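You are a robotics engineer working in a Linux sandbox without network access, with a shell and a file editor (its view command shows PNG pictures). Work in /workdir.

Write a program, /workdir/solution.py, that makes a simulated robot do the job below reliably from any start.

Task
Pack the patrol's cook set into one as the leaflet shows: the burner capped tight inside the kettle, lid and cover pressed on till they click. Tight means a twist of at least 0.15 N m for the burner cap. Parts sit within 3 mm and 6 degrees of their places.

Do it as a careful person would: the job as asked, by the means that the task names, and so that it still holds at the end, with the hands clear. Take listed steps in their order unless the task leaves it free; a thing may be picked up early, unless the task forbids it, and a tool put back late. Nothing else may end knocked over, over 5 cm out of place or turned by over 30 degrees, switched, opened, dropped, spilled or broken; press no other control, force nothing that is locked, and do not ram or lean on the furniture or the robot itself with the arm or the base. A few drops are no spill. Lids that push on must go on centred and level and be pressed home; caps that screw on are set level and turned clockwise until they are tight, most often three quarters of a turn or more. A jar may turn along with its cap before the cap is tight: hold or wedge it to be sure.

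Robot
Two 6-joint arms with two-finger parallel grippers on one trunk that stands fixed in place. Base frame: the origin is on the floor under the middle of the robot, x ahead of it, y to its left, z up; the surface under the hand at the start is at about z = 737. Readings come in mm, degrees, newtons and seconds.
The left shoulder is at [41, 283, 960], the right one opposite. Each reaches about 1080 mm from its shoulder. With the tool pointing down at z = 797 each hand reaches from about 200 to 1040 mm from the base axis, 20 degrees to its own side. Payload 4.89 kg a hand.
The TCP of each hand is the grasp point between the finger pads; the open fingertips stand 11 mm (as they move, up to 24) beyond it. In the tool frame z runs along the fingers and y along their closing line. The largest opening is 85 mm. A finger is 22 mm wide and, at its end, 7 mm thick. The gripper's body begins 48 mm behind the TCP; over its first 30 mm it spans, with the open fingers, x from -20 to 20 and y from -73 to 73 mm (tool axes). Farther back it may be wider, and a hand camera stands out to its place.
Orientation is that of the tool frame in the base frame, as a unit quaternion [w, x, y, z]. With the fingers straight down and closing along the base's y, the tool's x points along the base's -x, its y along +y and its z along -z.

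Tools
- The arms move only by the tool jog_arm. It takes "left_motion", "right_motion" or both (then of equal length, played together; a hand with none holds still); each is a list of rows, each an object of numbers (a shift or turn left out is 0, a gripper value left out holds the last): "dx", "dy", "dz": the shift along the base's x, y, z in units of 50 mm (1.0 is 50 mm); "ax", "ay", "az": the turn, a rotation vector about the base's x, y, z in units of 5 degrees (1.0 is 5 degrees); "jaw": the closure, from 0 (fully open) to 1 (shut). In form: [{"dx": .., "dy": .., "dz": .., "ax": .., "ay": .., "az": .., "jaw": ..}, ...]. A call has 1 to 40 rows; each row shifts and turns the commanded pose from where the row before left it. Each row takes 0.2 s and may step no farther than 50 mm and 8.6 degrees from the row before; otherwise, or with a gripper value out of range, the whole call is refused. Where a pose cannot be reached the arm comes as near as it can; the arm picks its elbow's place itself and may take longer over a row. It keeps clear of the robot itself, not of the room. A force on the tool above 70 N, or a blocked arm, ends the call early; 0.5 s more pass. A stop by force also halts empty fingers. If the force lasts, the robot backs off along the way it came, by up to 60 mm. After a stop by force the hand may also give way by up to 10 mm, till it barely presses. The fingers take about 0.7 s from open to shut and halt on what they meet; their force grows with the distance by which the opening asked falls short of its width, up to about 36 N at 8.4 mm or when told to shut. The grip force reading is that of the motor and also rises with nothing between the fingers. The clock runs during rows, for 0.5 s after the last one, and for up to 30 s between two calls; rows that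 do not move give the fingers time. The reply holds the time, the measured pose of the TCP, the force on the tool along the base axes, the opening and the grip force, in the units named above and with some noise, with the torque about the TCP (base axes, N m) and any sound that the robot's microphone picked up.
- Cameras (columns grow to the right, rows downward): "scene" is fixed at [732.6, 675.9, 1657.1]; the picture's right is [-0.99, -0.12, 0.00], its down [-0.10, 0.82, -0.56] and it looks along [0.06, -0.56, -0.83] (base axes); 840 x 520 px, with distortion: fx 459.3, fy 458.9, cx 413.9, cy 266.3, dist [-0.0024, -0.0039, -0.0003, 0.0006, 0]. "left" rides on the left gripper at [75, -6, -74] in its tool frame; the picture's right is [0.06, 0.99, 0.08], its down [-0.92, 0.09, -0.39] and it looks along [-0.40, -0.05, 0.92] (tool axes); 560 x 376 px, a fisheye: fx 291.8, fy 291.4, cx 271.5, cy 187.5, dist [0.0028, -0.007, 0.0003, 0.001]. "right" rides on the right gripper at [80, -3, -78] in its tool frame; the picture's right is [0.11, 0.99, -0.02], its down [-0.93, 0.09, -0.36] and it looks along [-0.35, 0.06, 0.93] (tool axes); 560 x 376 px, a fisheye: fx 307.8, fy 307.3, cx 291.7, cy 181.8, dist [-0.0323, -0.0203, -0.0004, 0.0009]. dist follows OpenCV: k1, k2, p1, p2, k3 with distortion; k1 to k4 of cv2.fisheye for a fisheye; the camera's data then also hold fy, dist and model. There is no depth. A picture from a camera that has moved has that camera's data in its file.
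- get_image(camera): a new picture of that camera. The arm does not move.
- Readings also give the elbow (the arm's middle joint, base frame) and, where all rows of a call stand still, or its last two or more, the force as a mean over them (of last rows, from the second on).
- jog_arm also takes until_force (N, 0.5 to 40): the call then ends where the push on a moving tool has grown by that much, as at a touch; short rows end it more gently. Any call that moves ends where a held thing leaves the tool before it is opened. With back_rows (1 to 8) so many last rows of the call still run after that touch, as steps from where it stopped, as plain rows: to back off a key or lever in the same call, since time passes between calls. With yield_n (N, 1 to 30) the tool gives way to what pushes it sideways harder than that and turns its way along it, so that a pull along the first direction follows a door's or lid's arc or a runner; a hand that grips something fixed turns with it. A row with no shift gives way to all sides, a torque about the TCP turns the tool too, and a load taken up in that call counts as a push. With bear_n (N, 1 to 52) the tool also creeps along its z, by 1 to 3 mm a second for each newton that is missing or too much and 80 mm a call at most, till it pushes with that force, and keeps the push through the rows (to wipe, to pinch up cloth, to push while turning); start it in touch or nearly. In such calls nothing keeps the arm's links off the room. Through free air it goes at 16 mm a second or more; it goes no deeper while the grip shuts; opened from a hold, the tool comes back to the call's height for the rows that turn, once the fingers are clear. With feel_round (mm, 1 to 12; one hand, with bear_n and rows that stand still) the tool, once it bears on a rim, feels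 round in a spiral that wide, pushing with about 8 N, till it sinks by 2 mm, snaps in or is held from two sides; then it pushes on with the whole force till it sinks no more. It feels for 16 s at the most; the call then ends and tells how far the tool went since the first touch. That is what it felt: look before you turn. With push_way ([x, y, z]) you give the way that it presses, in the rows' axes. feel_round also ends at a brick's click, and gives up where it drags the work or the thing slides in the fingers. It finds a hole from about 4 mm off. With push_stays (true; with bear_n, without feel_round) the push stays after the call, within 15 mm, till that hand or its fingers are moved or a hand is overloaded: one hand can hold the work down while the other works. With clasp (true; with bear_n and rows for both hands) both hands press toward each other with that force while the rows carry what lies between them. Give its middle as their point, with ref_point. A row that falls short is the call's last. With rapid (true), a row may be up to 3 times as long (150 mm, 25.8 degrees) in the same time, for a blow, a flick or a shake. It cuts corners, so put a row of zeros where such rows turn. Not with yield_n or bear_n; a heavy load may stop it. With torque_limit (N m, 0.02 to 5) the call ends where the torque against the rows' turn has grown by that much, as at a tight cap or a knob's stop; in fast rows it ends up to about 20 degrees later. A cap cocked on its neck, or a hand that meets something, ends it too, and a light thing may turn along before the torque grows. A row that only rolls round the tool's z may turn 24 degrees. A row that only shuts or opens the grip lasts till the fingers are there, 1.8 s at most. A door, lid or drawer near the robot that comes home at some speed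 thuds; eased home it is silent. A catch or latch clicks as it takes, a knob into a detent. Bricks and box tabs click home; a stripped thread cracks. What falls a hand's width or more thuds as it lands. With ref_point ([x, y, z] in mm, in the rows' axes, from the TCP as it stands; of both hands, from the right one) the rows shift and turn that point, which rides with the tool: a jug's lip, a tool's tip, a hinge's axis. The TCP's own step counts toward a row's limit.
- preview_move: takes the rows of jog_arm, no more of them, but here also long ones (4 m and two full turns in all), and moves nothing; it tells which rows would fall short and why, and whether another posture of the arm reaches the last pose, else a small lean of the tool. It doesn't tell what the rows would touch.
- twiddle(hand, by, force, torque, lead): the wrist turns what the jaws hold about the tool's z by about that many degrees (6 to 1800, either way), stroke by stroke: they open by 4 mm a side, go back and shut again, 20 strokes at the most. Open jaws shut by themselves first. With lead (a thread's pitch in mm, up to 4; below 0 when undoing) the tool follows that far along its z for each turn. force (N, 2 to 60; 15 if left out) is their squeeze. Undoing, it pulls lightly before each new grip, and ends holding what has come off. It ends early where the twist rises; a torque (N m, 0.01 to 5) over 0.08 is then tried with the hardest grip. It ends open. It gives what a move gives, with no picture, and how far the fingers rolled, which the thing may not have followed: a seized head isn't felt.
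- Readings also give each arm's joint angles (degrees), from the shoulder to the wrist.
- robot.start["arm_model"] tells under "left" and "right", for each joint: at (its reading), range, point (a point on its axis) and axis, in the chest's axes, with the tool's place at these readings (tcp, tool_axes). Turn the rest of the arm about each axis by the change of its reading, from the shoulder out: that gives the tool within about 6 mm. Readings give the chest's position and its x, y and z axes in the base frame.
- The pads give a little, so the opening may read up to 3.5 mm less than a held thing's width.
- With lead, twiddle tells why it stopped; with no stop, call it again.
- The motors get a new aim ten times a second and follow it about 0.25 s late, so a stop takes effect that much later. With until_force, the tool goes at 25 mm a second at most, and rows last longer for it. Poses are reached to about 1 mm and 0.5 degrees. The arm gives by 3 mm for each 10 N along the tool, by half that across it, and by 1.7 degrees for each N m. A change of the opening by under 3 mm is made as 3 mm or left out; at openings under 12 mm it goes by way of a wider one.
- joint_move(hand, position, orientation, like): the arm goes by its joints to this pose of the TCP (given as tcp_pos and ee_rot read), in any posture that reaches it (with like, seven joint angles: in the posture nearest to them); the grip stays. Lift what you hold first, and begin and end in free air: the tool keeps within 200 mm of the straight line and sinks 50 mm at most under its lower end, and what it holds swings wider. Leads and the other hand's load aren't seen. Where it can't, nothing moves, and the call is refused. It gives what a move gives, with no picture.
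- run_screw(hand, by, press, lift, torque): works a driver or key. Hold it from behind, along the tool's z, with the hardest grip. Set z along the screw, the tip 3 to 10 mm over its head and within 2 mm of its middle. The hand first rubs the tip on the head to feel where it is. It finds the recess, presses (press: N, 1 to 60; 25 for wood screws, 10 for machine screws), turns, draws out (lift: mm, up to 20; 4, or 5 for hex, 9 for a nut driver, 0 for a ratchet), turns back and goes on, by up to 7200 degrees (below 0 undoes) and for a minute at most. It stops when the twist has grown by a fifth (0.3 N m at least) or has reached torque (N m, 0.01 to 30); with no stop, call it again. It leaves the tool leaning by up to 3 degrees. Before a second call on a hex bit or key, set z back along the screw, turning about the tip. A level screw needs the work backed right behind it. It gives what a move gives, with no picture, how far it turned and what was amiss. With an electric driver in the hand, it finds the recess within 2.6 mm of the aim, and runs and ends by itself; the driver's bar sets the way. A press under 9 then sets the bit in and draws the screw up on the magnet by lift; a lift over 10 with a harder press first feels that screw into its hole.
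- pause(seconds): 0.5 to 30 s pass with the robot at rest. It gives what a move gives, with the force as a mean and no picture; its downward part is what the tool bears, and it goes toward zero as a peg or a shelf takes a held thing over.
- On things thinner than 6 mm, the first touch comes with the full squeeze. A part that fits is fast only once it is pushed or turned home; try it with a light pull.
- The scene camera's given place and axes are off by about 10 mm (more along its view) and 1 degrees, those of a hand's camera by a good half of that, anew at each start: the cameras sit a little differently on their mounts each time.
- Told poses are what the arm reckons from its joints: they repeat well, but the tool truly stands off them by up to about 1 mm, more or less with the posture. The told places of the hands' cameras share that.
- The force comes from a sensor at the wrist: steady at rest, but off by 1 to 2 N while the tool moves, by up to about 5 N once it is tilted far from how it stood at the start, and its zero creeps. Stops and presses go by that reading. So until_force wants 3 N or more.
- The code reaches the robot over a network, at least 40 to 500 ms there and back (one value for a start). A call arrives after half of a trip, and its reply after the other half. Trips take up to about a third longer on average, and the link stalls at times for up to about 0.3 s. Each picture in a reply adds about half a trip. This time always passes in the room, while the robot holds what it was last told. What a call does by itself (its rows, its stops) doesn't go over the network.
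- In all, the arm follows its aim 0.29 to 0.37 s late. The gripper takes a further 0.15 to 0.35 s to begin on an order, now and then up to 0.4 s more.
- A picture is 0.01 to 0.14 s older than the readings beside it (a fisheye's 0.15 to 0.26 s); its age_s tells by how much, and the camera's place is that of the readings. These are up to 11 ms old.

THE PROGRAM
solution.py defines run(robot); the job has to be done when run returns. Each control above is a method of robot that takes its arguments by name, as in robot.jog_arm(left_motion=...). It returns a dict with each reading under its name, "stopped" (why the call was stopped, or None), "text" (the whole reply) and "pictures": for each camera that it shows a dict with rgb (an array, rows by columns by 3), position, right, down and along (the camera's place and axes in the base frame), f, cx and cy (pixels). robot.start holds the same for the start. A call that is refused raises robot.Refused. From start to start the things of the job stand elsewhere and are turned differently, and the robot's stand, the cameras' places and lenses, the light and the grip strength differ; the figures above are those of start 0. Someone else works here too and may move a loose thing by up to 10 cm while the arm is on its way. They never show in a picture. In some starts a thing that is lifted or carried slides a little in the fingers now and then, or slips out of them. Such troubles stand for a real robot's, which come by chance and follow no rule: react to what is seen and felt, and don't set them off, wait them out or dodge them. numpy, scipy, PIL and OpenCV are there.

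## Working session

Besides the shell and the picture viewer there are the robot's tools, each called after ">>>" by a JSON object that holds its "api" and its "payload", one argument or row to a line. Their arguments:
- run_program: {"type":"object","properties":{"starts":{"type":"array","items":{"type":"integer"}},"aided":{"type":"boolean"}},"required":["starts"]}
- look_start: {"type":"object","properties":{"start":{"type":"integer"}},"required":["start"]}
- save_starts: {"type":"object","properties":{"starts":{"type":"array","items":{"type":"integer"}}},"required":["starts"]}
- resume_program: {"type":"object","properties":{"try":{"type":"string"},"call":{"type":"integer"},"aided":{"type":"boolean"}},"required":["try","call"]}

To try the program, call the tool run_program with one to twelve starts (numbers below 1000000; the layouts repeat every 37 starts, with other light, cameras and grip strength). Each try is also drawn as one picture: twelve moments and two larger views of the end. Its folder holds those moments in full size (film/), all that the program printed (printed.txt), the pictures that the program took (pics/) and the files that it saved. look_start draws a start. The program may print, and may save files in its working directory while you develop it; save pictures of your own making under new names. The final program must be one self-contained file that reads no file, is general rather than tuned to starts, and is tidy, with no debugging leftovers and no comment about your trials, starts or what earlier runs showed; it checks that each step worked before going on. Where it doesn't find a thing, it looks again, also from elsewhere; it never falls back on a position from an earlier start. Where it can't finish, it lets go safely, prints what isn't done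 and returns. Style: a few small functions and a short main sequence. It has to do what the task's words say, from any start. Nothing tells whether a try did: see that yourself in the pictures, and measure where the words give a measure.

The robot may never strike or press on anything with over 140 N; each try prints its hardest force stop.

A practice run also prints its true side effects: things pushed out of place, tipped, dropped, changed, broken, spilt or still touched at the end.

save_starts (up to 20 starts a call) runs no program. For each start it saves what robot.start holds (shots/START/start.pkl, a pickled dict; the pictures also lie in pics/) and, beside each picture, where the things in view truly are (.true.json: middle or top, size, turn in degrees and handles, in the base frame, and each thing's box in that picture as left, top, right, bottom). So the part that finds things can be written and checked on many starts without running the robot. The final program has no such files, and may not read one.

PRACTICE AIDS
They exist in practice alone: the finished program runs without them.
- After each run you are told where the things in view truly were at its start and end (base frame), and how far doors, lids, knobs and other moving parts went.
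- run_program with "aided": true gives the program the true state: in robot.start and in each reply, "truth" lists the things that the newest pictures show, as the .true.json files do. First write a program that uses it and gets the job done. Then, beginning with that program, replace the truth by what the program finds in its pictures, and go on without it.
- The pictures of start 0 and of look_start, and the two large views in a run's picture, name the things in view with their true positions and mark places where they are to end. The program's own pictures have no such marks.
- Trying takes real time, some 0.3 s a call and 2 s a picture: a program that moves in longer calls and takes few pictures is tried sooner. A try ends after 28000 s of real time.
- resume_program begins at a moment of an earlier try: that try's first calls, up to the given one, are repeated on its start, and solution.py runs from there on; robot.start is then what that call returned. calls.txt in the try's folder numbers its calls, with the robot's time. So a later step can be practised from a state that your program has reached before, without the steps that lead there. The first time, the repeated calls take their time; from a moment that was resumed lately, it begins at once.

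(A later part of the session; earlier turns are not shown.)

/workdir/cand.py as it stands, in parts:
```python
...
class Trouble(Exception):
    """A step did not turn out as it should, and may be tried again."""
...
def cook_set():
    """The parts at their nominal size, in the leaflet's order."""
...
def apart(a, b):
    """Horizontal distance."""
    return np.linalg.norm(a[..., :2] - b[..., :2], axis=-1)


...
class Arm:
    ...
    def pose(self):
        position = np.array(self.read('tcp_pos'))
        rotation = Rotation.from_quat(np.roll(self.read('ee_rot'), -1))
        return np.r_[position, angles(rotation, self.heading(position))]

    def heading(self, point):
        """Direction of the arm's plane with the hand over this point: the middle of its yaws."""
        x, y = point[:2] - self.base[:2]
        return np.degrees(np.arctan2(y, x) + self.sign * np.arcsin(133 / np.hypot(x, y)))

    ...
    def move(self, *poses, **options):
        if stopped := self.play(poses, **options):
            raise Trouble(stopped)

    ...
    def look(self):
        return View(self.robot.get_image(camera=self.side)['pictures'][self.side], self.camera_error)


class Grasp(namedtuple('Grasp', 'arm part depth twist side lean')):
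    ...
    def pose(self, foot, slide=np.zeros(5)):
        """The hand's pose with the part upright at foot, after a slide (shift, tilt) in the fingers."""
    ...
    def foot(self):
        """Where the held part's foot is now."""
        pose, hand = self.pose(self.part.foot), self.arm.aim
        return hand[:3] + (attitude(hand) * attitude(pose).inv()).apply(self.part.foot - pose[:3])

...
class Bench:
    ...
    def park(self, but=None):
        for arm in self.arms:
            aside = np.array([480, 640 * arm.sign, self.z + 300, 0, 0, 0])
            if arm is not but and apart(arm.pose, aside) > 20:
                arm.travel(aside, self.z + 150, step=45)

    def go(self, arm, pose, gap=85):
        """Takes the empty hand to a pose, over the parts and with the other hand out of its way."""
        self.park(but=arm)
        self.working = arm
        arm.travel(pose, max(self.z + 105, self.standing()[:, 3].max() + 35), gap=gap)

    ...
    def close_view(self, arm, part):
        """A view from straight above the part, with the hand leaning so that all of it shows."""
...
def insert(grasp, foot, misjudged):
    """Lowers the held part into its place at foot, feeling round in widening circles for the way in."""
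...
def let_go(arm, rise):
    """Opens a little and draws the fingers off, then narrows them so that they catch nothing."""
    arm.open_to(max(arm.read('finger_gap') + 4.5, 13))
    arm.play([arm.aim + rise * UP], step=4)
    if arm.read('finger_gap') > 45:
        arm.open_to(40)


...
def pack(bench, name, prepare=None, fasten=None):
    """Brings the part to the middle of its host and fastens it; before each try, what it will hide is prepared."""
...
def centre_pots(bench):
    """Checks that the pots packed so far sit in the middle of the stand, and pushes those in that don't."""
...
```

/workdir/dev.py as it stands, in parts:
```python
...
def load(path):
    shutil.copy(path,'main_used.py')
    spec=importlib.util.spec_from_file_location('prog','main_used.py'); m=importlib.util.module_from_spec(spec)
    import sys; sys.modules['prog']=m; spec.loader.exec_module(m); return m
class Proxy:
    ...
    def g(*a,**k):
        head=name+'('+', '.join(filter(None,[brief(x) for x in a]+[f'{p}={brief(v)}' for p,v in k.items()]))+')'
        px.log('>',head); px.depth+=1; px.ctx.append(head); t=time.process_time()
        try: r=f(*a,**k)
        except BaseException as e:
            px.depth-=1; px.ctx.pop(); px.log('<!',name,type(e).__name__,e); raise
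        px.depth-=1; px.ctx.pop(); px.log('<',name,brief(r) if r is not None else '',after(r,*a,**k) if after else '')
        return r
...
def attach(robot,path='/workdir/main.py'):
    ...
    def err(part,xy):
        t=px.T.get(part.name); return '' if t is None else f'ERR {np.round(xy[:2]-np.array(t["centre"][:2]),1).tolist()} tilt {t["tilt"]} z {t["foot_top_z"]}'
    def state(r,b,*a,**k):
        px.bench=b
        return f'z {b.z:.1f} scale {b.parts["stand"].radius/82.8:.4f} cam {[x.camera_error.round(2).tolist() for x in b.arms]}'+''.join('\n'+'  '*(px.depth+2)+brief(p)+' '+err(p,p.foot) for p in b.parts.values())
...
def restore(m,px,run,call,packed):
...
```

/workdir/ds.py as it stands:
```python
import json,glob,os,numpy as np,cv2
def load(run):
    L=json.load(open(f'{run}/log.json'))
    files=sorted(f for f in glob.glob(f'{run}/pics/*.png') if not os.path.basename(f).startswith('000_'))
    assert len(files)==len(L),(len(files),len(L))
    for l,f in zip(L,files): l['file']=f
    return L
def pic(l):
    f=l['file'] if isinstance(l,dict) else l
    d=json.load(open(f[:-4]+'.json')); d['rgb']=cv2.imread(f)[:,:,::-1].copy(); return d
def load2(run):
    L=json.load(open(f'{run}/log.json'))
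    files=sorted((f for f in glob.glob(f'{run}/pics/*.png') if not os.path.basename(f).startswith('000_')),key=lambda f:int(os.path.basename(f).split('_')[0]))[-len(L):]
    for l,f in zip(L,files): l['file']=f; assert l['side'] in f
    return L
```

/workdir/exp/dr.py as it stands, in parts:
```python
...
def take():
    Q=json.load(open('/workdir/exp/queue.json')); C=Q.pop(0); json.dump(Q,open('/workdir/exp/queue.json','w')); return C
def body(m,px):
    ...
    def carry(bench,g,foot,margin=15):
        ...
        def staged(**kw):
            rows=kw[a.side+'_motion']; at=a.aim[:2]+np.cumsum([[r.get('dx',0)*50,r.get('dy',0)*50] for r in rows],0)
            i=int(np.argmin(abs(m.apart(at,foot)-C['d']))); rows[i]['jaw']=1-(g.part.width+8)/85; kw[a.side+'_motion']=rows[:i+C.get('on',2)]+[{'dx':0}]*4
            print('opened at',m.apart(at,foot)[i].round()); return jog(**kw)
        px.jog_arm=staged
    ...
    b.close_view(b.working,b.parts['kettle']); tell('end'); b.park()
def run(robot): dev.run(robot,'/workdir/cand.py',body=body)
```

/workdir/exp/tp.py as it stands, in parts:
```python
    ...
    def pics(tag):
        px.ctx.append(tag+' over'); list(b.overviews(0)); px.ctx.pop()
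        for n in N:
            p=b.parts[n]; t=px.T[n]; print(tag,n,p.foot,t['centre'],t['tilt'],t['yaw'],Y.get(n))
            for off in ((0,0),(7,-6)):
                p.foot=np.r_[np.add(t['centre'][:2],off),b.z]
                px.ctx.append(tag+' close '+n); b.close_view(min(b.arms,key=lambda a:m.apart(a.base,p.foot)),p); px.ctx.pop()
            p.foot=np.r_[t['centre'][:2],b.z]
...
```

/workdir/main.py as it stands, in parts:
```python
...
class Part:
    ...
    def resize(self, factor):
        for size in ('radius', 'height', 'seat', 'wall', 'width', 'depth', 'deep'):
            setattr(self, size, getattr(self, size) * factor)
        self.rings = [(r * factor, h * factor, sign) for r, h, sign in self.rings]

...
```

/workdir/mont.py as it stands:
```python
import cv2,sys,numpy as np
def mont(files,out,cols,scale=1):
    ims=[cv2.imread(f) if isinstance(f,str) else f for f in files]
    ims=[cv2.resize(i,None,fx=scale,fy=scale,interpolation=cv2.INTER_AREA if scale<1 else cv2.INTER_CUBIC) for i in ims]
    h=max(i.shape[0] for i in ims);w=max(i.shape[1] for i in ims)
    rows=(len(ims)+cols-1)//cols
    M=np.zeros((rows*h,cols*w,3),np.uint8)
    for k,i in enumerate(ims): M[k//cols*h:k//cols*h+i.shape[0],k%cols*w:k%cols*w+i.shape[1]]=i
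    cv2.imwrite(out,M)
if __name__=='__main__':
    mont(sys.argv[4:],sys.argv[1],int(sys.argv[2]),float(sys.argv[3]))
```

View /workdir/v/m280.png

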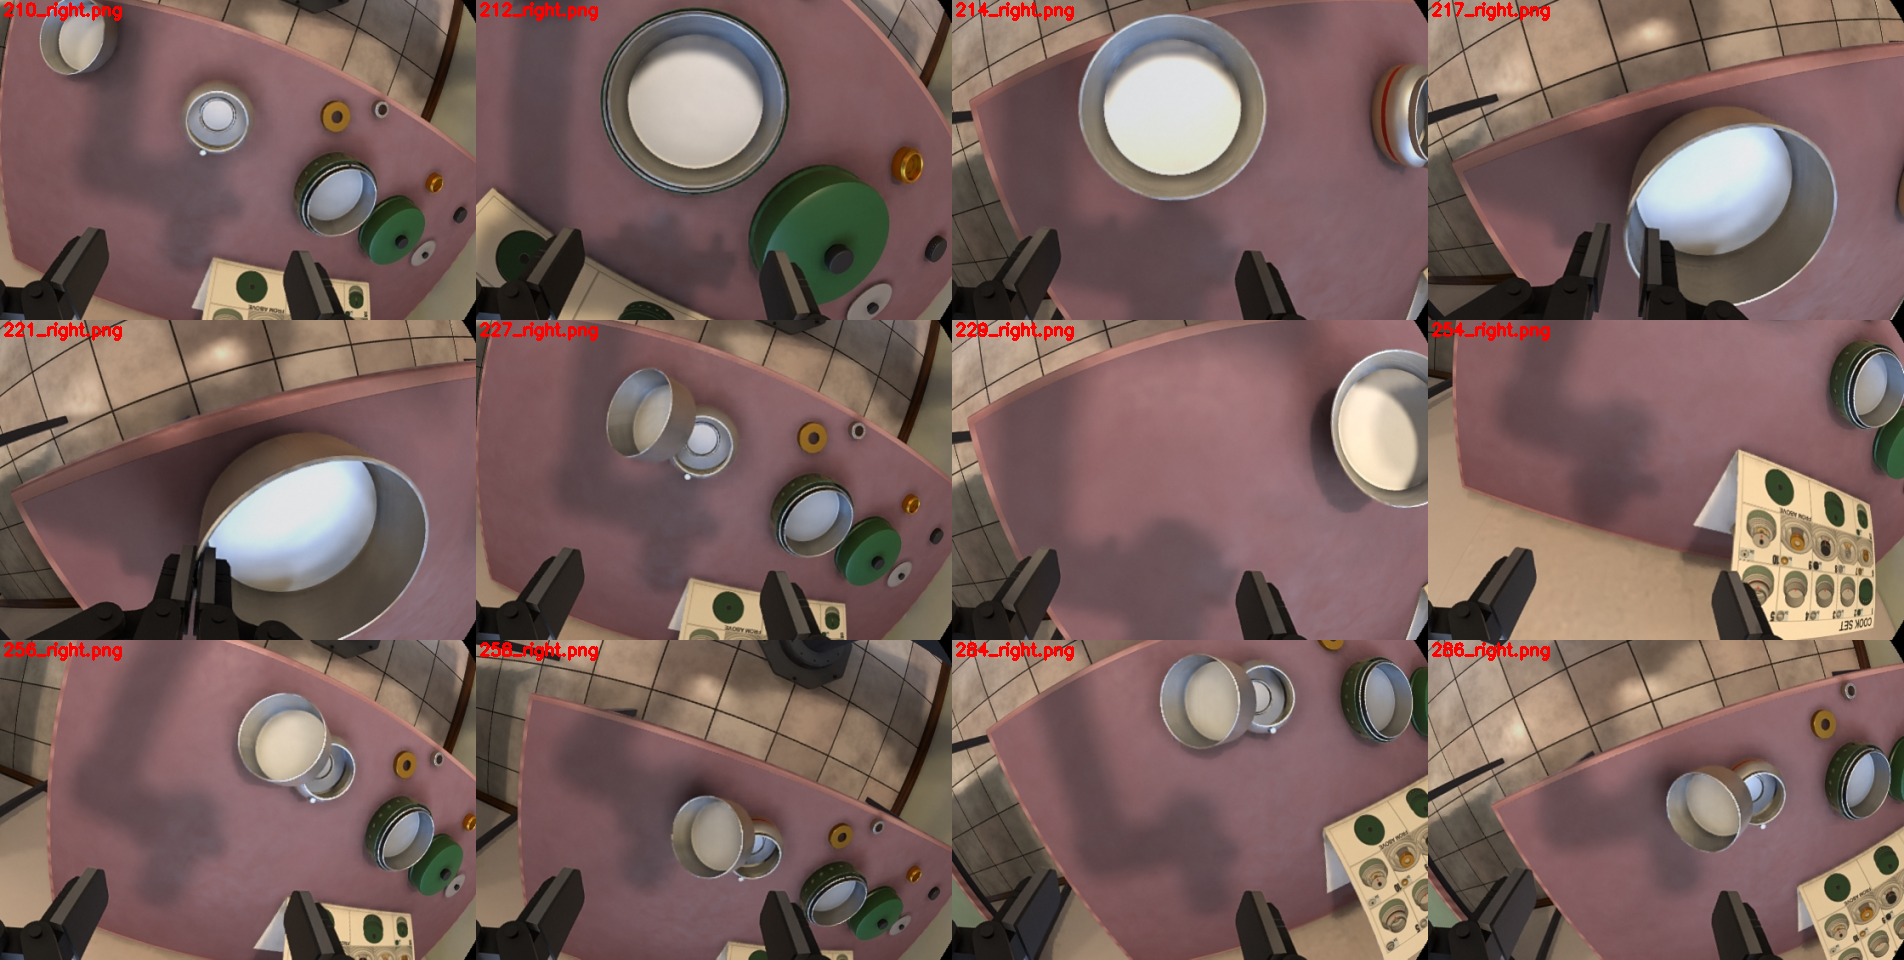

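```bash
cd /workdir && for r in 068_start220 068_start224; do echo $r; grep -E "^> pack|^ *#[0-9]+" runs/$r/trace.txt | awk '/^> pack/{print last, $0} /#/{last=$1}'; done; (timeout 900 python audit.py 112_start27 112_start281 112_start282 112_start283 112_start284 112_start285 112_start286 112_start287 > v/audit112.txt 2>&1 &) 
cat > exp/big.py <<'E'
import sys,json,pickle
sys.path.insert(0,'/workdir')
import dev, numpy as np
def take():
    Q=json.load(open('/workdir/exp/queue.json')); C=Q.pop(0); json.dump(Q,open('/workdir/exp/queue.json','w')); return C
def body(m,px):
    C=take(); print(C); names=[p.name for p in m.cook_set()]; k=names.index(C['part'])
    b=dev.restore(m,px,C['run'],C['call'],k); real=m.carry; p=b.parts[C['part']]; state={'n':0}
    def tell(tag):
        t=px.T[p.name]; kk=px.T[C.get('onto','stand')]; print(tag,'seen' if p.name in px.pics[-1]['seen'] else 'UNSEEN',np.subtract(t['centre'][:2],kk['centre'][:2]),'tilt',t['tilt'],'z',np.round(np.subtract(t['foot_top_z'],b.z)),'support',kk['centre'],kk['tilt'],f'#{px.n}')
    def carry(bench,g,foot,margin=15):
        if state['n'] or foot[2]<=b.z+1: return real(bench,g,foot,margin)
        state['n']=1; a=g.arm; jog=px.jog_arm
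        if 'onto' in C: foot=b.parts[C['onto']].foot
        def staged(**kw):
            rows=kw[a.side+'_motion']; at=a.pose[:2]+np.cumsum([[r.get('dx',0)*50,r.get('dy',0)*50] for r in rows],0)
            i=int(np.argmin(abs(m.apart(at,foot)-C['d'])))
            if i==39 and m.apart(at,foot)[i]>C['d']+15: return jog(**kw)
            rows[i]['jaw']=1-max(g.part.width+8,13)/85; kw[a.side+'_motion']=(rows[:i+C.get('on',1)]+[{'dx':0}]*4)[:40]
            print('opened at',m.apart(at,foot)[i].round()); r=jog(**kw); r['stopped']='staged'; return r
        px.jog_arm=staged
        try: real(bench,g,foot+np.r_[C.get('aside',[0,0]),0],margin)
        except m.Trouble: pass
        del px.jog_arm; a.aim=a.pose
        if C.get('only'):
            near=g.foot(); V=[]; a.move(a.aim+30*m.UP)
            for yaw in a.heading(near)+np.arange(-135,136,90):
                b.go(a,np.r_[near[:2],b.z+220,yaw,0,0]); V.append((a.look().picture,a.camera_error))
            pickle.dump(dict(views=V,near=near,z=b.z,scale=b.parts['stand'].radius/82.8,part=p.name,truth=px.T,k=k),open('fall.pkl','wb'))
            tell('fell'); raise SystemExit
        a.look(); tell('fell'); raise m.Trouble('staged')
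    m.carry=carry
    try:
        m.pack(b,p.name,prepare={'lid':m.centre_in_kettle,'cover':m.centre_pots}.get(p.name),fasten=m.press_home if p.name in('lid','cover') else None)
        if p.name in m.BILLIES: m.centre_pots(b)
    except SystemExit: return
    except (m.Trouble,m.Hopeless) as e: print('FAILED',e); m.let_go(b.working,22)
    b.close_view(b.working,b.parts['stand']); tell('end'); b.park()
def run(robot): dev.run(robot,'/workdir/cand.py',body=body)
E
cp exp/big.py solution.py
```

```text
068_start220
#98 > pack(large billy)
#153 > pack(medium billy)
#194 > pack(small billy)
#229 > pack(kettle)
#256 > pack(burner)
#276 > pack(flame ring)
#300 > pack(cap)
#379 > pack(simmer ring)
#421 > pack(lid)
#481 > pack(cover)
068_start224
#69 > pack(large billy)
#105 > pack(medium billy)
#135 > pack(small billy)
#171 > pack(kettle)
#196 > pack(burner)
#220 > pack(flame ring)
#266 > pack(cap)
#381 > pack(simmer ring)
#414 > pack(lid)
#486 > pack(cover)
```

```bash
cd /workdir && python - <<'E'
import json
r='068_start224'
Q=[dict(run=r,call=135,part='small billy',d=d,only=1) for d in (130,95,75)]+[dict(run=r,call=171,part='kettle',d=d,only=1) for d in (120,80,55)]
json.dump(Q,open('exp/queue.json','w'))
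E
sed -i 's/at=a.pose\[:2\]+np.cumsum/at=a.pose[:2]+(g.foot()-a.aim[:3])[:2]+np.cumsum/' exp/big.py
python - <<'E'
import json
r='068_start224'
Q=[dict(run=r,call=135,part='small billy',d=d,only=1) for d in (120,70,30)]+[dict(run=r,call=171,part='kettle',d=d,only=1) for d in (110,65,25)]
json.dump(Q,open('/workdir/exp/queue.json','w'))
E
```

```text
(no output)
```

>>> {"api": "resume_program", "payload": {
  "try": "068_start224",
  "call": 135,
  "aided": true
}}

```text
start 224: the program ran to its end; ended at 377 s after 33 calls; force stops 0; side effects: none; picture: runs/113_start224/film.png
truly, at the start (base frame, mm): cooker stand middle [780.0, -187.0, 759.0], turned -113.0 degrees; large billy middle [749.0, -401.0, 761.0], turned -92.0 degrees; medium billy middle [573.0, -368.0, 763.0], turned 66.0 degrees; small billy middle [612.0, 16.0, 765.0], turned -91.0 degrees; camp kettle middle [661.0, -565.0, 765.0], turned -12.0 degrees; spirit burner middle [648.0, -255.0, 748.0], turned 151.0 degrees; flame ring middle [1002.0, 139.0, 744.0], turned -132.0 degrees; simmer ring middle [559.0, -230.0, 743.0], turned 158.0 degrees; burner cap middle [610.0, 175.0, 746.0], turned -37.0 degrees; camp kettle lid middle [733.0, 226.0, 747.0], turned -100.0 degrees; cooker cover middle [782.0, 39.0, 772.0], turned -88.0 degrees
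truly, at the end (base frame, mm): cooker stand middle [697.0, -140.0, 759.0], turned -107.0 degrees; large billy middle [697.0, -140.0, 765.0], turned -70.0 degrees; medium billy middle [699.0, -142.0, 771.0], turned 87.0 degrees; small billy middle [659.0, -39.0, 799.0], turned -92.0 degrees; camp kettle middle [661.0, -565.0, 765.0], turned -12.0 degrees; spirit burner middle [648.0, -255.0, 748.0], turned 151.0 degrees; flame ring middle [1002.0, 139.0, 744.0], turned -132.0 degrees; simmer ring middle [559.0, -230.0, 743.0], turned 158.0 degrees; burner cap middle [610.0, 175.0, 746.0], turned -37.0 degrees; camp kettle lid middle [733.0, 226.0, 747.0], turned -100.0 degrees; cooker cover middle [782.0, 39.0, 772.0], turned -88.0 degrees; cook set leaflet middle [1052.0, -261.0, 878.0], turned -113.0 degrees
{'run': '068_start224', 'call': 135, 'part': 'small billy', 'd': 120, 'only': 1}
opened at 114.0
fell seen [-38. 101.] tilt 46 z [-18. 141.] support [697.0, -140.0, 759.0] 0 #31
END calls 31 pictures 9 time 377 cpu 1
```

>>> {"api": "resume_program", "payload": {
  "try": "068_start224",
  "call": 135,
  "aided": true
}}

```text
start 224: the program ran to its end; ended at 375 s after 31 calls; force stops 0; side effects: none; picture: runs/114_start224/film.png
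truly, at the start (base frame, mm): cooker stand middle [780.0, -187.0, 759.0], turned -113.0 degrees; large billy middle [749.0, -401.0, 761.0], turned -92.0 degrees; medium billy middle [573.0, -368.0, 763.0], turned 66.0 degrees; small billy middle [612.0, 16.0, 765.0], turned -91.0 degrees; camp kettle middle [661.0, -565.0, 765.0], turned -12.0 degrees; spirit burner middle [648.0, -255.0, 748.0], turned 151.0 degrees; flame ring middle [1002.0, 139.0, 744.0], turned -132.0 degrees; simmer ring middle [559.0, -230.0, 743.0], turned 158.0 degrees; burner cap middle [610.0, 175.0, 746.0], turned -37.0 degrees; camp kettle lid middle [733.0, 226.0, 747.0], turned -100.0 degrees; cooker cover middle [782.0, 39.0, 772.0], turned -88.0 degrees
truly, at the end (base frame, mm): cooker stand middle [697.0, -140.0, 759.0], turned -107.0 degrees; large billy middle [697.0, -140.0, 765.0], turned -70.0 degrees; medium billy middle [698.0, -139.0, 771.0], turned 87.0 degrees; small billy middle [681.0, -102.0, 827.0], turned -103.0 degrees; camp kettle middle [661.0, -565.0, 765.0], turned -12.0 degrees; spirit burner middle [648.0, -255.0, 748.0], turned 151.0 degrees; flame ring middle [1002.0, 139.0, 744.0], turned -132.0 degrees; simmer ring middle [559.0, -230.0, 743.0], turned 158.0 degrees; burner cap middle [610.0, 175.0, 746.0], turned -37.0 degrees; camp kettle lid middle [733.0, 226.0, 747.0], turned -100.0 degrees; cooker cover middle [782.0, 39.0, 772.0], turned -88.0 degrees; cook set leaflet middle [1052.0, -261.0, 878.0], turned -113.0 degrees
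{'run': '068_start224', 'call': 135, 'part': 'small billy', 'd': 70, 'only': 1}
opened at 71.0
fell seen [-16.  38.] tilt 0 z [ 61. 120.] support [697.0, -140.0, 759.0] 0 #29
END calls 29 pictures 9 time 374 cpu 1
```

>>> {"api": "resume_program", "payload": {
  "try": "068_start224",
  "call": 135,
  "aided": true
}}

```text
start 224: the program ran to its end; ended at 376 s after 32 calls; force stops 0; side effects: none; picture: runs/115_start224/film.png
truly, at the start (base frame, mm): cooker stand middle [780.0, -187.0, 759.0], turned -113.0 degrees; large billy middle [749.0, -401.0, 761.0], turned -92.0 degrees; medium billy middle [573.0, -368.0, 763.0], turned 66.0 degrees; small billy middle [612.0, 16.0, 765.0], turned -91.0 degrees; camp kettle middle [661.0, -565.0, 765.0], turned -12.0 degrees; spirit burner middle [648.0, -255.0, 748.0], turned 151.0 degrees; flame ring middle [1002.0, 139.0, 744.0], turned -132.0 degrees; simmer ring middle [559.0, -230.0, 743.0], turned 158.0 degrees; burner cap middle [610.0, 175.0, 746.0], turned -37.0 degrees; camp kettle lid middle [733.0, 226.0, 747.0], turned -100.0 degrees; cooker cover middle [782.0, 39.0, 772.0], turned -88.0 degrees
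truly, at the end (base frame, mm): cooker stand middle [697.0, -140.0, 759.0], turned -107.0 degrees; large billy middle [697.0, -140.0, 765.0], turned -70.0 degrees; medium billy middle [698.0, -138.0, 771.0], turned 85.0 degrees; small billy middle [698.0, -137.0, 807.0], turned -103.0 degrees; camp kettle middle [661.0, -565.0, 765.0], turned -12.0 degrees; spirit burner middle [648.0, -255.0, 748.0], turned 151.0 degrees; flame ring middle [1002.0, 139.0, 744.0], turned -132.0 degrees; simmer ring middle [559.0, -230.0, 743.0], turned 158.0 degrees; burner cap middle [610.0, 175.0, 746.0], turned -37.0 degrees; camp kettle lid middle [733.0, 226.0, 747.0], turned -100.0 degrees; cooker cover middle [782.0, 39.0, 772.0], turned -88.0 degrees; cook set leaflet middle [1052.0, -261.0, 878.0], turned -113.0 degrees
{'run': '068_start224', 'call': 135, 'part': 'small billy', 'd': 30, 'only': 1}
opened at 62.0
fell seen [1. 3.] tilt 30 z [  1. 140.] support [697.0, -140.0, 759.0] 0 #30
END calls 30 pictures 9 time 376 cpu 1
```

>>> {"api": "resume_program", "payload": {
  "try": "068_start224",
  "call": 171,
  "aided": true
}}

```text
start 224: the program ran to its end; ended at 442 s after 24 calls; force stops 0; side effects: cook burner on the floor; picture: runs/116_start224/film.png
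truly, at the start (base frame, mm): cooker stand middle [780.0, -187.0, 759.0], turned -113.0 degrees; large billy middle [749.0, -401.0, 761.0], turned -92.0 degrees; medium billy middle [573.0, -368.0, 763.0], turned 66.0 degrees; small billy middle [612.0, 16.0, 765.0], turned -91.0 degrees; camp kettle middle [661.0, -565.0, 765.0], turned -12.0 degrees; spirit burner middle [648.0, -255.0, 748.0], turned 151.0 degrees; flame ring middle [1002.0, 139.0, 744.0], turned -132.0 degrees; simmer ring middle [559.0, -230.0, 743.0], turned 158.0 degrees; burner cap middle [610.0, 175.0, 746.0], turned -37.0 degrees; camp kettle lid middle [733.0, 226.0, 747.0], turned -100.0 degrees; cooker cover middle [782.0, 39.0, 772.0], turned -88.0 degrees
truly, at the end (base frame, mm): cooker stand middle [697.0, -139.0, 759.0], turned -107.0 degrees; large billy middle [697.0, -140.0, 765.0], turned -70.0 degrees; medium billy middle [698.0, -139.0, 771.0], turned 88.0 degrees; small billy middle [697.0, -139.0, 776.0], turned -98.0 degrees; camp kettle middle [698.0, -410.0, 765.0], turned -46.0 degrees; spirit burner middle [460.0, -571.0, 8.0], turned 109.0 degrees; flame ring middle [1002.0, 139.0, 744.0], turned -132.0 degrees; simmer ring middle [555.0, -224.0, 743.0], turned 158.0 degrees; burner cap middle [610.0, 175.0, 746.0], turned -37.0 degrees; camp kettle lid middle [733.0, 226.0, 747.0], turned -100.0 degrees; cooker cover middle [782.0, 39.0, 772.0], turned -88.0 degrees; cook set leaflet middle [1052.0, -261.0, 878.0], turned -113.0 degrees
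{'run': '068_start224', 'call': 171, 'part': 'kettle', 'd': 110, 'only': 1}
opened at 119.0
fell seen [   1. -271.] tilt 180 z [-1. 57.] support [697.0, -139.0, 759.0] 0 #22
END calls 22 pictures 9 time 442 cpu 1
```

>>> {"api": "resume_program", "payload": {
  "try": "068_start224",
  "call": 171,
  "aided": true
}}

```text
start 224: the program ran to its end; ended at 444 s after 25 calls; force stops 0; side effects: none; picture: runs/117_start224/film.png
truly, at the start (base frame, mm): cooker stand middle [780.0, -187.0, 759.0], turned -113.0 degrees; large billy middle [749.0, -401.0, 761.0], turned -92.0 degrees; medium billy middle [573.0, -368.0, 763.0], turned 66.0 degrees; small billy middle [612.0, 16.0, 765.0], turned -91.0 degrees; camp kettle middle [661.0, -565.0, 765.0], turned -12.0 degrees; spirit burner middle [648.0, -255.0, 748.0], turned 151.0 degrees; flame ring middle [1002.0, 139.0, 744.0], turned -132.0 degrees; simmer ring middle [559.0, -230.0, 743.0], turned 158.0 degrees; burner cap middle [610.0, 175.0, 746.0], turned -37.0 degrees; camp kettle lid middle [733.0, 226.0, 747.0], turned -100.0 degrees; cooker cover middle [782.0, 39.0, 772.0], turned -88.0 degrees
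truly, at the end (base frame, mm): cooker stand middle [697.0, -140.0, 759.0], turned -107.0 degrees; large billy middle [697.0, -140.0, 765.0], turned -70.0 degrees; medium billy middle [699.0, -138.0, 771.0], turned 88.0 degrees; small billy middle [701.0, -141.0, 776.0], turned -93.0 degrees; camp kettle middle [702.0, -142.0, 780.0], turned 61.0 degrees; spirit burner middle [648.0, -255.0, 748.0], turned 151.0 degrees; flame ring middle [1002.0, 139.0, 744.0], turned -132.0 degrees; simmer ring middle [559.0, -230.0, 743.0], turned 158.0 degrees; burner cap middle [610.0, 175.0, 746.0], turned -37.0 degrees; camp kettle lid middle [733.0, 226.0, 747.0], turned -100.0 degrees; cooker cover middle [782.0, 39.0, 772.0], turned -88.0 degrees; cook set leaflet middle [1052.0, -261.0, 878.0], turned -113.0 degrees
{'run': '068_start224', 'call': 171, 'part': 'kettle', 'd': 65, 'only': 1}
opened at 63.0
fell seen [ 5. -2.] tilt 0 z [14. 72.] support [697.0, -140.0, 759.0] 0 #23
END calls 23 pictures 9 time 444 cpu 0
```

>>> {"api": "resume_program", "payload": {
  "try": "068_start224",
  "call": 171,
  "aided": true
}}

```text
start 224: the program ran to its end; ended at 443 s after 24 calls; force stops 0; side effects: none; picture: runs/118_start224/film.png
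truly, at the start (base frame, mm): cooker stand middle [780.0, -187.0, 759.0], turned -113.0 degrees; large billy middle [749.0, -401.0, 761.0], turned -92.0 degrees; medium billy middle [573.0, -368.0, 763.0], turned 66.0 degrees; small billy middle [612.0, 16.0, 765.0], turned -91.0 degrees; camp kettle middle [661.0, -565.0, 765.0], turned -12.0 degrees; spirit burner middle [648.0, -255.0, 748.0], turned 151.0 degrees; flame ring middle [1002.0, 139.0, 744.0], turned -132.0 degrees; simmer ring middle [559.0, -230.0, 743.0], turned 158.0 degrees; burner cap middle [610.0, 175.0, 746.0], turned -37.0 degrees; camp kettle lid middle [733.0, 226.0, 747.0], turned -100.0 degrees; cooker cover middle [782.0, 39.0, 772.0], turned -88.0 degrees
truly, at the end (base frame, mm): cooker stand middle [697.0, -140.0, 759.0], turned -107.0 degrees; large billy middle [697.0, -140.0, 765.0], turned -70.0 degrees; medium billy middle [699.0, -138.0, 771.0], turned 88.0 degrees; small billy middle [702.0, -140.0, 776.0], turned -86.0 degrees; camp kettle middle [702.0, -142.0, 780.0], turned 59.0 degrees; spirit burner middle [648.0, -255.0, 748.0], turned 151.0 degrees; flame ring middle [1002.0, 139.0, 744.0], turned -132.0 degrees; simmer ring middle [559.0, -230.0, 743.0], turned 158.0 degrees; burner cap middle [610.0, 175.0, 746.0], turned -37.0 degrees; camp kettle lid middle [733.0, 226.0, 747.0], turned -100.0 degrees; cooker cover middle [782.0, 39.0, 772.0], turned -88.0 degrees; cook set leaflet middle [1052.0, -261.0, 878.0], turned -113.0 degrees
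{'run': '068_start224', 'call': 171, 'part': 'kettle', 'd': 25, 'only': 1}
opened at 44.0
fell seen [ 5. -2.] tilt 0 z [14. 72.] support [697.0, -140.0, 759.0] 0 #22
END calls 22 pictures 9 time 443 cpu 1
```

```bash
cd /workdir && cat v/audit112.txt; cp v/m.png v/m112.png; sed -i "s/prepare={'lid':m.centre_in_kettle,'cover':m.centre_pots}.get(p.name),/prepare=lambda b: state['n'] and {'lid':m.centre_in_kettle,'cover':m.centre_pots}.get(p.name,id)(b),/" exp/big.py; cp exp/big.py solution.py; python - <<'E'
import json
r='068_start224'
Q=[dict(run=r,call=414,part='lid',d=d,only=1) for d in (100,60,25)]+[dict(run=r,call=486,part='cover',d=d,only=1) for d in (140,90,40)]
json.dump(Q,open('/workdir/exp/queue.json','w'))
E
```

```text
112_start270 scale 0.964 cover-stand z should be 53.0 | large 0.5 medium 1.1 small 0.9 lid 0.9 | simmer 1.0 (abs 1.9) cap 1.1 (abs 2.0) flame 0.4
112_start277 scale 0.980 cover-stand z should be 53.9 | large 0.6 medium 1.1 small 0.7 lid 1.2 | simmer 0.9 (abs 2.1) cap 0.7 (abs 1.7) flame 0.2
112_start278 scale 1.008 cover-stand z should be 55.4 | large 0.3 medium 0.7 small 0.2 lid 0.5 | simmer 1.0 (abs 0.8) cap 0.9 (abs 0.6) flame 0.6
112_start279 scale 0.960 cover-stand z should be 52.8 | large 0.7 medium 0.3 small 1.0 lid 1.1 | simmer 0.5 (abs 1.5) cap 1.1 (abs 2.2) flame 1.4
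112_start281 scale 1.001 cover-stand z should be 55.1 | large 0.2 medium 0.3 small 0.5 lid 0.8 | simmer 0.8 (abs 1.6) cap 0.9 (abs 1.7) flame 0.7
112_start282 scale 1.027 cover-stand z should be 56.5 | large 0.3 medium 0.8 small 0.7 lid 0.5 | simmer 0.4 (abs 0.2) cap 0.9 (abs 0.9) flame 0.4
112_start283 scale 1.001 cover-stand z should be 55.0 | large 0.3 medium 0.5 small 0.8 lid 0.8 | simmer 0.4 (abs 0.8) cap 0.3 (abs 1.0) flame 0.6
112_start284 scale 0.965 cover-stand z should be 53.1 | large 0.2 medium 0.3 small 0.8 lid 0.3 | simmer 1.0 (abs 0.9) cap 0.9 (abs 0.8) flame 1.4
112_start285 scale 1.008 cover-stand z should be 55.4 | large 1.3 medium 0.2 small 0.5 lid 0.6 | simmer 0.8 (abs 0.3) cap 0.3 (abs 0.8) flame 1.5
112_start286 scale 0.984 cover-stand z should be 54.1 | large 0.6 medium 0.9 small 1.6 lid 2.3 | simmer 1.5 (abs 1.1) cap 0.9 (abs 1.7) flame 0.9
112_start287 scale 1.000 cover-stand z should be 55.0 | large 0.7 medium 0.6 small 0.7 lid 1.2 | simmer 1.2 (abs 2.2) cap 1.0 (abs 1.9) flame 0.7
```

>>> {"api": "resume_program", "payload": {
  "try": "068_start224",
  "call": 414,
  "aided": true
}}

```text
start 224: the program ran to its end; ended at 938 s after 38 calls; force stops 0; side effects: none; picture: runs/119_start224/film.png
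truly, at the start (base frame, mm): cooker stand middle [780.0, -187.0, 759.0], turned -113.0 degrees; large billy middle [749.0, -401.0, 761.0], turned -92.0 degrees; medium billy middle [573.0, -368.0, 763.0], turned 66.0 degrees; small billy middle [612.0, 16.0, 765.0], turned -91.0 degrees; camp kettle middle [661.0, -565.0, 765.0], turned -12.0 degrees; spirit burner middle [648.0, -255.0, 748.0], turned 151.0 degrees; flame ring middle [1002.0, 139.0, 744.0], turned -132.0 degrees; simmer ring middle [559.0, -230.0, 743.0], turned 158.0 degrees; burner cap middle [610.0, 175.0, 746.0], turned -37.0 degrees; camp kettle lid middle [733.0, 226.0, 747.0], turned -100.0 degrees; cooker cover middle [782.0, 39.0, 772.0], turned -88.0 degrees
truly, at the end (base frame, mm): cooker stand middle [697.0, -140.0, 759.0], turned -108.0 degrees; large billy middle [697.0, -140.0, 765.0], turned -70.0 degrees; medium billy middle [698.0, -139.0, 771.0], turned 86.0 degrees; small billy middle [699.0, -140.0, 776.0], turned -102.0 degrees; camp kettle middle [699.0, -140.0, 780.0], turned 21.0 degrees; simmer ring middle [699.0, -140.0, 787.0], turned 164.0 degrees; burner cap middle [699.0, -140.0, 782.0], turned 99.0 degrees; camp kettle lid middle [705.0, -32.0, 806.0], turned -121.0 degrees; cooker cover middle [782.0, 39.0, 772.0], turned -88.0 degrees; cook set leaflet middle [1052.0, -261.0, 878.0], turned -113.0 degrees
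{'run': '068_start224', 'call': 414, 'part': 'lid', 'd': 100, 'only': 1}
opened at 96.0
fell seen [  8. 108.] tilt 8 z [49. 88.] support [697.0, -140.0, 759.0] 0 #36
END calls 36 pictures 9 time 938 cpu 0
```

>>> {"api": "resume_program", "payload": {
  "try": "068_start224",
  "call": 414,
  "aided": true
}}

```text
start 224: the program ran to its end; ended at 925 s after 28 calls; force stops 0; side effects: none; picture: runs/120_start224/film.png
truly, at the start (base frame, mm): cooker stand middle [780.0, -187.0, 759.0], turned -113.0 degrees; large billy middle [749.0, -401.0, 761.0], turned -92.0 degrees; medium billy middle [573.0, -368.0, 763.0], turned 66.0 degrees; small billy middle [612.0, 16.0, 765.0], turned -91.0 degrees; camp kettle middle [661.0, -565.0, 765.0], turned -12.0 degrees; spirit burner middle [648.0, -255.0, 748.0], turned 151.0 degrees; flame ring middle [1002.0, 139.0, 744.0], turned -132.0 degrees; simmer ring middle [559.0, -230.0, 743.0], turned 158.0 degrees; burner cap middle [610.0, 175.0, 746.0], turned -37.0 degrees; camp kettle lid middle [733.0, 226.0, 747.0], turned -100.0 degrees; cooker cover middle [782.0, 39.0, 772.0], turned -88.0 degrees
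truly, at the end (base frame, mm): cooker stand middle [697.0, -140.0, 759.0], turned -108.0 degrees; large billy middle [697.0, -140.0, 765.0], turned -70.0 degrees; medium billy middle [698.0, -139.0, 771.0], turned 86.0 degrees; small billy middle [699.0, -140.0, 776.0], turned -102.0 degrees; camp kettle middle [699.0, -140.0, 780.0], turned 21.0 degrees; simmer ring middle [699.0, -140.0, 787.0], turned 164.0 degrees; burner cap middle [699.0, -140.0, 782.0], turned 99.0 degrees; camp kettle lid middle [684.0, -30.0, 772.0], turned -162.0 degrees; cooker cover middle [786.0, 43.0, 772.0], turned -89.0 degrees; cook set leaflet middle [1052.0, -261.0, 878.0], turned -113.0 degrees
{'run': '068_start224', 'call': 414, 'part': 'lid', 'd': 60, 'only': 1}
opened at 58.0
fell seen [-13. 110.] tilt 43 z [-10.  79.] support [697.0, -140.0, 759.0] 0 #26
END calls 26 pictures 9 time 925 cpu 1
```

>>> {"api": "resume_program", "payload": {
  "try": "068_start224",
  "call": 414,
  "aided": true
}}

```text
start 224: the program ran to its end; ended at 928 s after 30 calls; force stops 0; side effects: none; picture: runs/121_start224/film.png
truly, at the start (base frame, mm): cooker stand middle [780.0, -187.0, 759.0], turned -113.0 degrees; large billy middle [749.0, -401.0, 761.0], turned -92.0 degrees; medium billy middle [573.0, -368.0, 763.0], turned 66.0 degrees; small billy middle [612.0, 16.0, 765.0], turned -91.0 degrees; camp kettle middle [661.0, -565.0, 765.0], turned -12.0 degrees; spirit burner middle [648.0, -255.0, 748.0], turned 151.0 degrees; flame ring middle [1002.0, 139.0, 744.0], turned -132.0 degrees; simmer ring middle [559.0, -230.0, 743.0], turned 158.0 degrees; burner cap middle [610.0, 175.0, 746.0], turned -37.0 degrees; camp kettle lid middle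 [733.0, 226.0, 747.0], turned -100.0 degrees; cooker cover middle [782.0, 39.0, 772.0], turned -88.0 degrees
truly, at the end (base frame, mm): cooker stand middle [697.0, -140.0, 759.0], turned -108.0 degrees; large billy middle [697.0, -140.0, 765.0], turned -70.0 degrees; medium billy middle [698.0, -139.0, 771.0], turned 86.0 degrees; small billy middle [699.0, -140.0, 776.0], turned -102.0 degrees; camp kettle middle [699.0, -140.0, 780.0], turned 21.0 degrees; simmer ring middle [699.0, -140.0, 787.0], turned 164.0 degrees; burner cap middle [699.0, -140.0, 782.0], turned 99.0 degrees; camp kettle lid middle [701.0, -108.0, 820.0], turned -125.0 degrees; cooker cover middle [782.0, 39.0, 772.0], turned -88.0 degrees; cook set leaflet middle [1052.0, -261.0, 878.0], turned -113.0 degrees
{'run': '068_start224', 'call': 414, 'part': 'lid', 'd': 25, 'only': 1}
opened at 19.0
fell seen [ 4. 32.] tilt 0 z [72. 94.] support [697.0, -140.0, 759.0] 0 #28
END calls 28 pictures 9 time 928 cpu 1
```

>>> {"api": "resume_program", "payload": {
  "try": "068_start224",
  "call": 486,
  "aided": true
}}

```text
start 224: the program ran to its end; ended at 1082 s after 29 calls; force stops 0; side effects: none; picture: runs/122_start224/film.png
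truly, at the start (base frame, mm): cooker stand middle [780.0, -187.0, 759.0], turned -113.0 degrees; large billy middle [749.0, -401.0, 761.0], turned -92.0 degrees; medium billy middle [573.0, -368.0, 763.0], turned 66.0 degrees; small billy middle [612.0, 16.0, 765.0], turned -91.0 degrees; camp kettle middle [661.0, -565.0, 765.0], turned -12.0 degrees; spirit burner middle [648.0, -255.0, 748.0], turned 151.0 degrees; flame ring middle [1002.0, 139.0, 744.0], turned -132.0 degrees; simmer ring middle [559.0, -230.0, 743.0], turned 158.0 degrees; burner cap middle [610.0, 175.0, 746.0], turned -37.0 degrees; camp kettle lid middle [733.0, 226.0, 747.0], turned -100.0 degrees; cooker cover middle [782.0, 39.0, 772.0], turned -88.0 degrees
truly, at the end (base frame, mm): cooker stand middle [697.0, -140.0, 759.0], turned -108.0 degrees; large billy middle [697.0, -140.0, 765.0], turned -70.0 degrees; medium billy middle [697.0, -140.0, 771.0], turned 86.0 degrees; small billy middle [697.0, -140.0, 776.0], turned -102.0 degrees; camp kettle middle [698.0, -140.0, 780.0], turned 21.0 degrees; camp kettle lid middle [698.0, -140.0, 815.0], turned -127.0 degrees; cooker cover middle [755.0, -15.0, 805.0], turned -92.0 degrees; cook set leaflet middle [1052.0, -261.0, 878.0], turned -113.0 degrees
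{'run': '068_start224', 'call': 486, 'part': 'cover', 'd': 140, 'only': 1}
opened at 138.0
fell seen [ 58. 125.] tilt 26 z [-12. 149.] support [697.0, -140.0, 759.0] 0 #27
END calls 27 pictures 9 time 1082 cpu 0
```

>>> {"api": "resume_program", "payload": {
  "try": "068_start224",
  "call": 486,
  "aided": true
}}

```text
start 224: the program ran to its end; ended at 1079 s after 26 calls; force stops 0; side effects: none; picture: runs/123_start224/film.png
truly, at the start (base frame, mm): cooker stand middle [780.0, -187.0, 759.0], turned -113.0 degrees; large billy middle [749.0, -401.0, 761.0], turned -92.0 degrees; medium billy middle [573.0, -368.0, 763.0], turned 66.0 degrees; small billy middle [612.0, 16.0, 765.0], turned -91.0 degrees; camp kettle middle [661.0, -565.0, 765.0], turned -12.0 degrees; spirit burner middle [648.0, -255.0, 748.0], turned 151.0 degrees; flame ring middle [1002.0, 139.0, 744.0], turned -132.0 degrees; simmer ring middle [559.0, -230.0, 743.0], turned 158.0 degrees; burner cap middle [610.0, 175.0, 746.0], turned -37.0 degrees; camp kettle lid middle [733.0, 226.0, 747.0], turned -100.0 degrees; cooker cover middle [782.0, 39.0, 772.0], turned -88.0 degrees
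truly, at the end (base frame, mm): cooker stand middle [697.0, -140.0, 759.0], turned -108.0 degrees; large billy middle [697.0, -140.0, 765.0], turned -70.0 degrees; medium billy middle [697.0, -140.0, 771.0], turned 86.0 degrees; small billy middle [697.0, -140.0, 776.0], turned -102.0 degrees; camp kettle middle [698.0, -140.0, 780.0], turned 21.0 degrees; camp kettle lid middle [698.0, -140.0, 815.0], turned -127.0 degrees; cooker cover middle [727.0, -85.0, 810.0], turned -89.0 degrees; cook set leaflet middle [1052.0, -261.0, 878.0], turned -113.0 degrees
{'run': '068_start224', 'call': 486, 'part': 'cover', 'd': 90, 'only': 1}
opened at 99.0
fell seen [30. 55.] tilt 30 z [-15. 161.] support [697.0, -140.0, 759.0] 0 #24
END calls 24 pictures 9 time 1079 cpu 0
```

>>> {"api": "resume_program", "payload": {
  "try": "068_start224",
  "call": 486,
  "aided": true
}}

```text
start 224: the program ran to its end; ended at 1079 s after 26 calls; force stops 0; side effects: none; picture: runs/124_start224/film.png
truly, at the start (base frame, mm): cooker stand middle [780.0, -187.0, 759.0], turned -113.0 degrees; large billy middle [749.0, -401.0, 761.0], turned -92.0 degrees; medium billy middle [573.0, -368.0, 763.0], turned 66.0 degrees; small billy middle [612.0, 16.0, 765.0], turned -91.0 degrees; camp kettle middle [661.0, -565.0, 765.0], turned -12.0 degrees; spirit burner middle [648.0, -255.0, 748.0], turned 151.0 degrees; flame ring middle [1002.0, 139.0, 744.0], turned -132.0 degrees; simmer ring middle [559.0, -230.0, 743.0], turned 158.0 degrees; burner cap middle [610.0, 175.0, 746.0], turned -37.0 degrees; camp kettle lid middle [733.0, 226.0, 747.0], turned -100.0 degrees; cooker cover middle [782.0, 39.0, 772.0], turned -88.0 degrees
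truly, at the end (base frame, mm): cooker stand middle [697.0, -140.0, 759.0], turned -108.0 degrees; large billy middle [697.0, -140.0, 765.0], turned -70.0 degrees; medium billy middle [697.0, -140.0, 771.0], turned 86.0 degrees; small billy middle [697.0, -140.0, 776.0], turned -102.0 degrees; cooker cover middle [706.0, -121.0, 814.0], turned -99.0 degrees; cook set leaflet middle [1052.0, -261.0, 878.0], turned -113.0 degrees
{'run': '068_start224', 'call': 486, 'part': 'cover', 'd': 40, 'only': 1}
opened at 39.0
fell seen [ 9. 19.] tilt 16 z [ 12. 141.] support [697.0, -140.0, 759.0] 0 #24
END calls 24 pictures 9 time 1079 cpu 0
```

```bash
cd /workdir && cp exp/main_v12.py solution.py && cp exp/main_v12.py main.py && python - <<'E'
import pickle,glob,cv2,numpy as np
from mont import mont
ims=[]
for f in sorted(glob.glob('runs/1[12]*/fall.pkl')):
    D=pickle.load(open(f,'rb'))
    im=cv2.cvtColor(np.uint8(D['views'][1][0]['rgb']),cv2.COLOR_RGB2BGR); im=cv2.resize(im,None,fx=.85,fy=.85,interpolation=cv2.INTER_AREA)
    t=D['truth'][D['part']]; cv2.putText(im,f[5:8]+' '+D['part'],(3,15),0,.55,(0,0,255),2); ims.append(im)
    print(f[5:8],D['part'],t['centre'],t['tilt'],'near',D['near'].round(),'dist',np.hypot(*(D['near'][:2]-t['centre'][:2])).round())
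mont(ims,'v/falls.png',4)
E
```

```text
113 small billy [659.0, -39.0, 799.0] 46 near [654. -79. 843.] dist 40.0
114 small billy [681.0, -102.0, 827.0] 0 near [ 683. -124.  842.] dist 22.0
115 small billy [698.0, -137.0, 807.0] 30 near [ 696. -138.  842.] dist 3.0
116 kettle [698.0, -410.0, 765.0] 180 near [ 700. -215.  841.] dist 195.0
117 kettle [702.0, -142.0, 780.0] 0 near [ 698. -159.  842.] dist 17.0
118 kettle [702.0, -142.0, 780.0] 0 near [ 697. -141.  841.] dist 5.0
119 lid [705.0, -32.0, 806.0] 8 near [708. -42. 826.] dist 11.0
120 lid [684.0, -30.0, 772.0] 43 near [706. -83. 825.] dist 57.0
121 lid [701.0, -108.0, 820.0] 0 near [ 700. -119.  825.] dist 11.0
122 cover [755.0, -15.0, 805.0] 26 near [758. -15. 842.] dist 3.0
123 cover [727.0, -85.0, 810.0] 30 near [740. -50. 843.] dist 38.0
124 cover [706.0, -121.0, 814.0] 16 near [ 715. -104.  842.] dist 19.0
```

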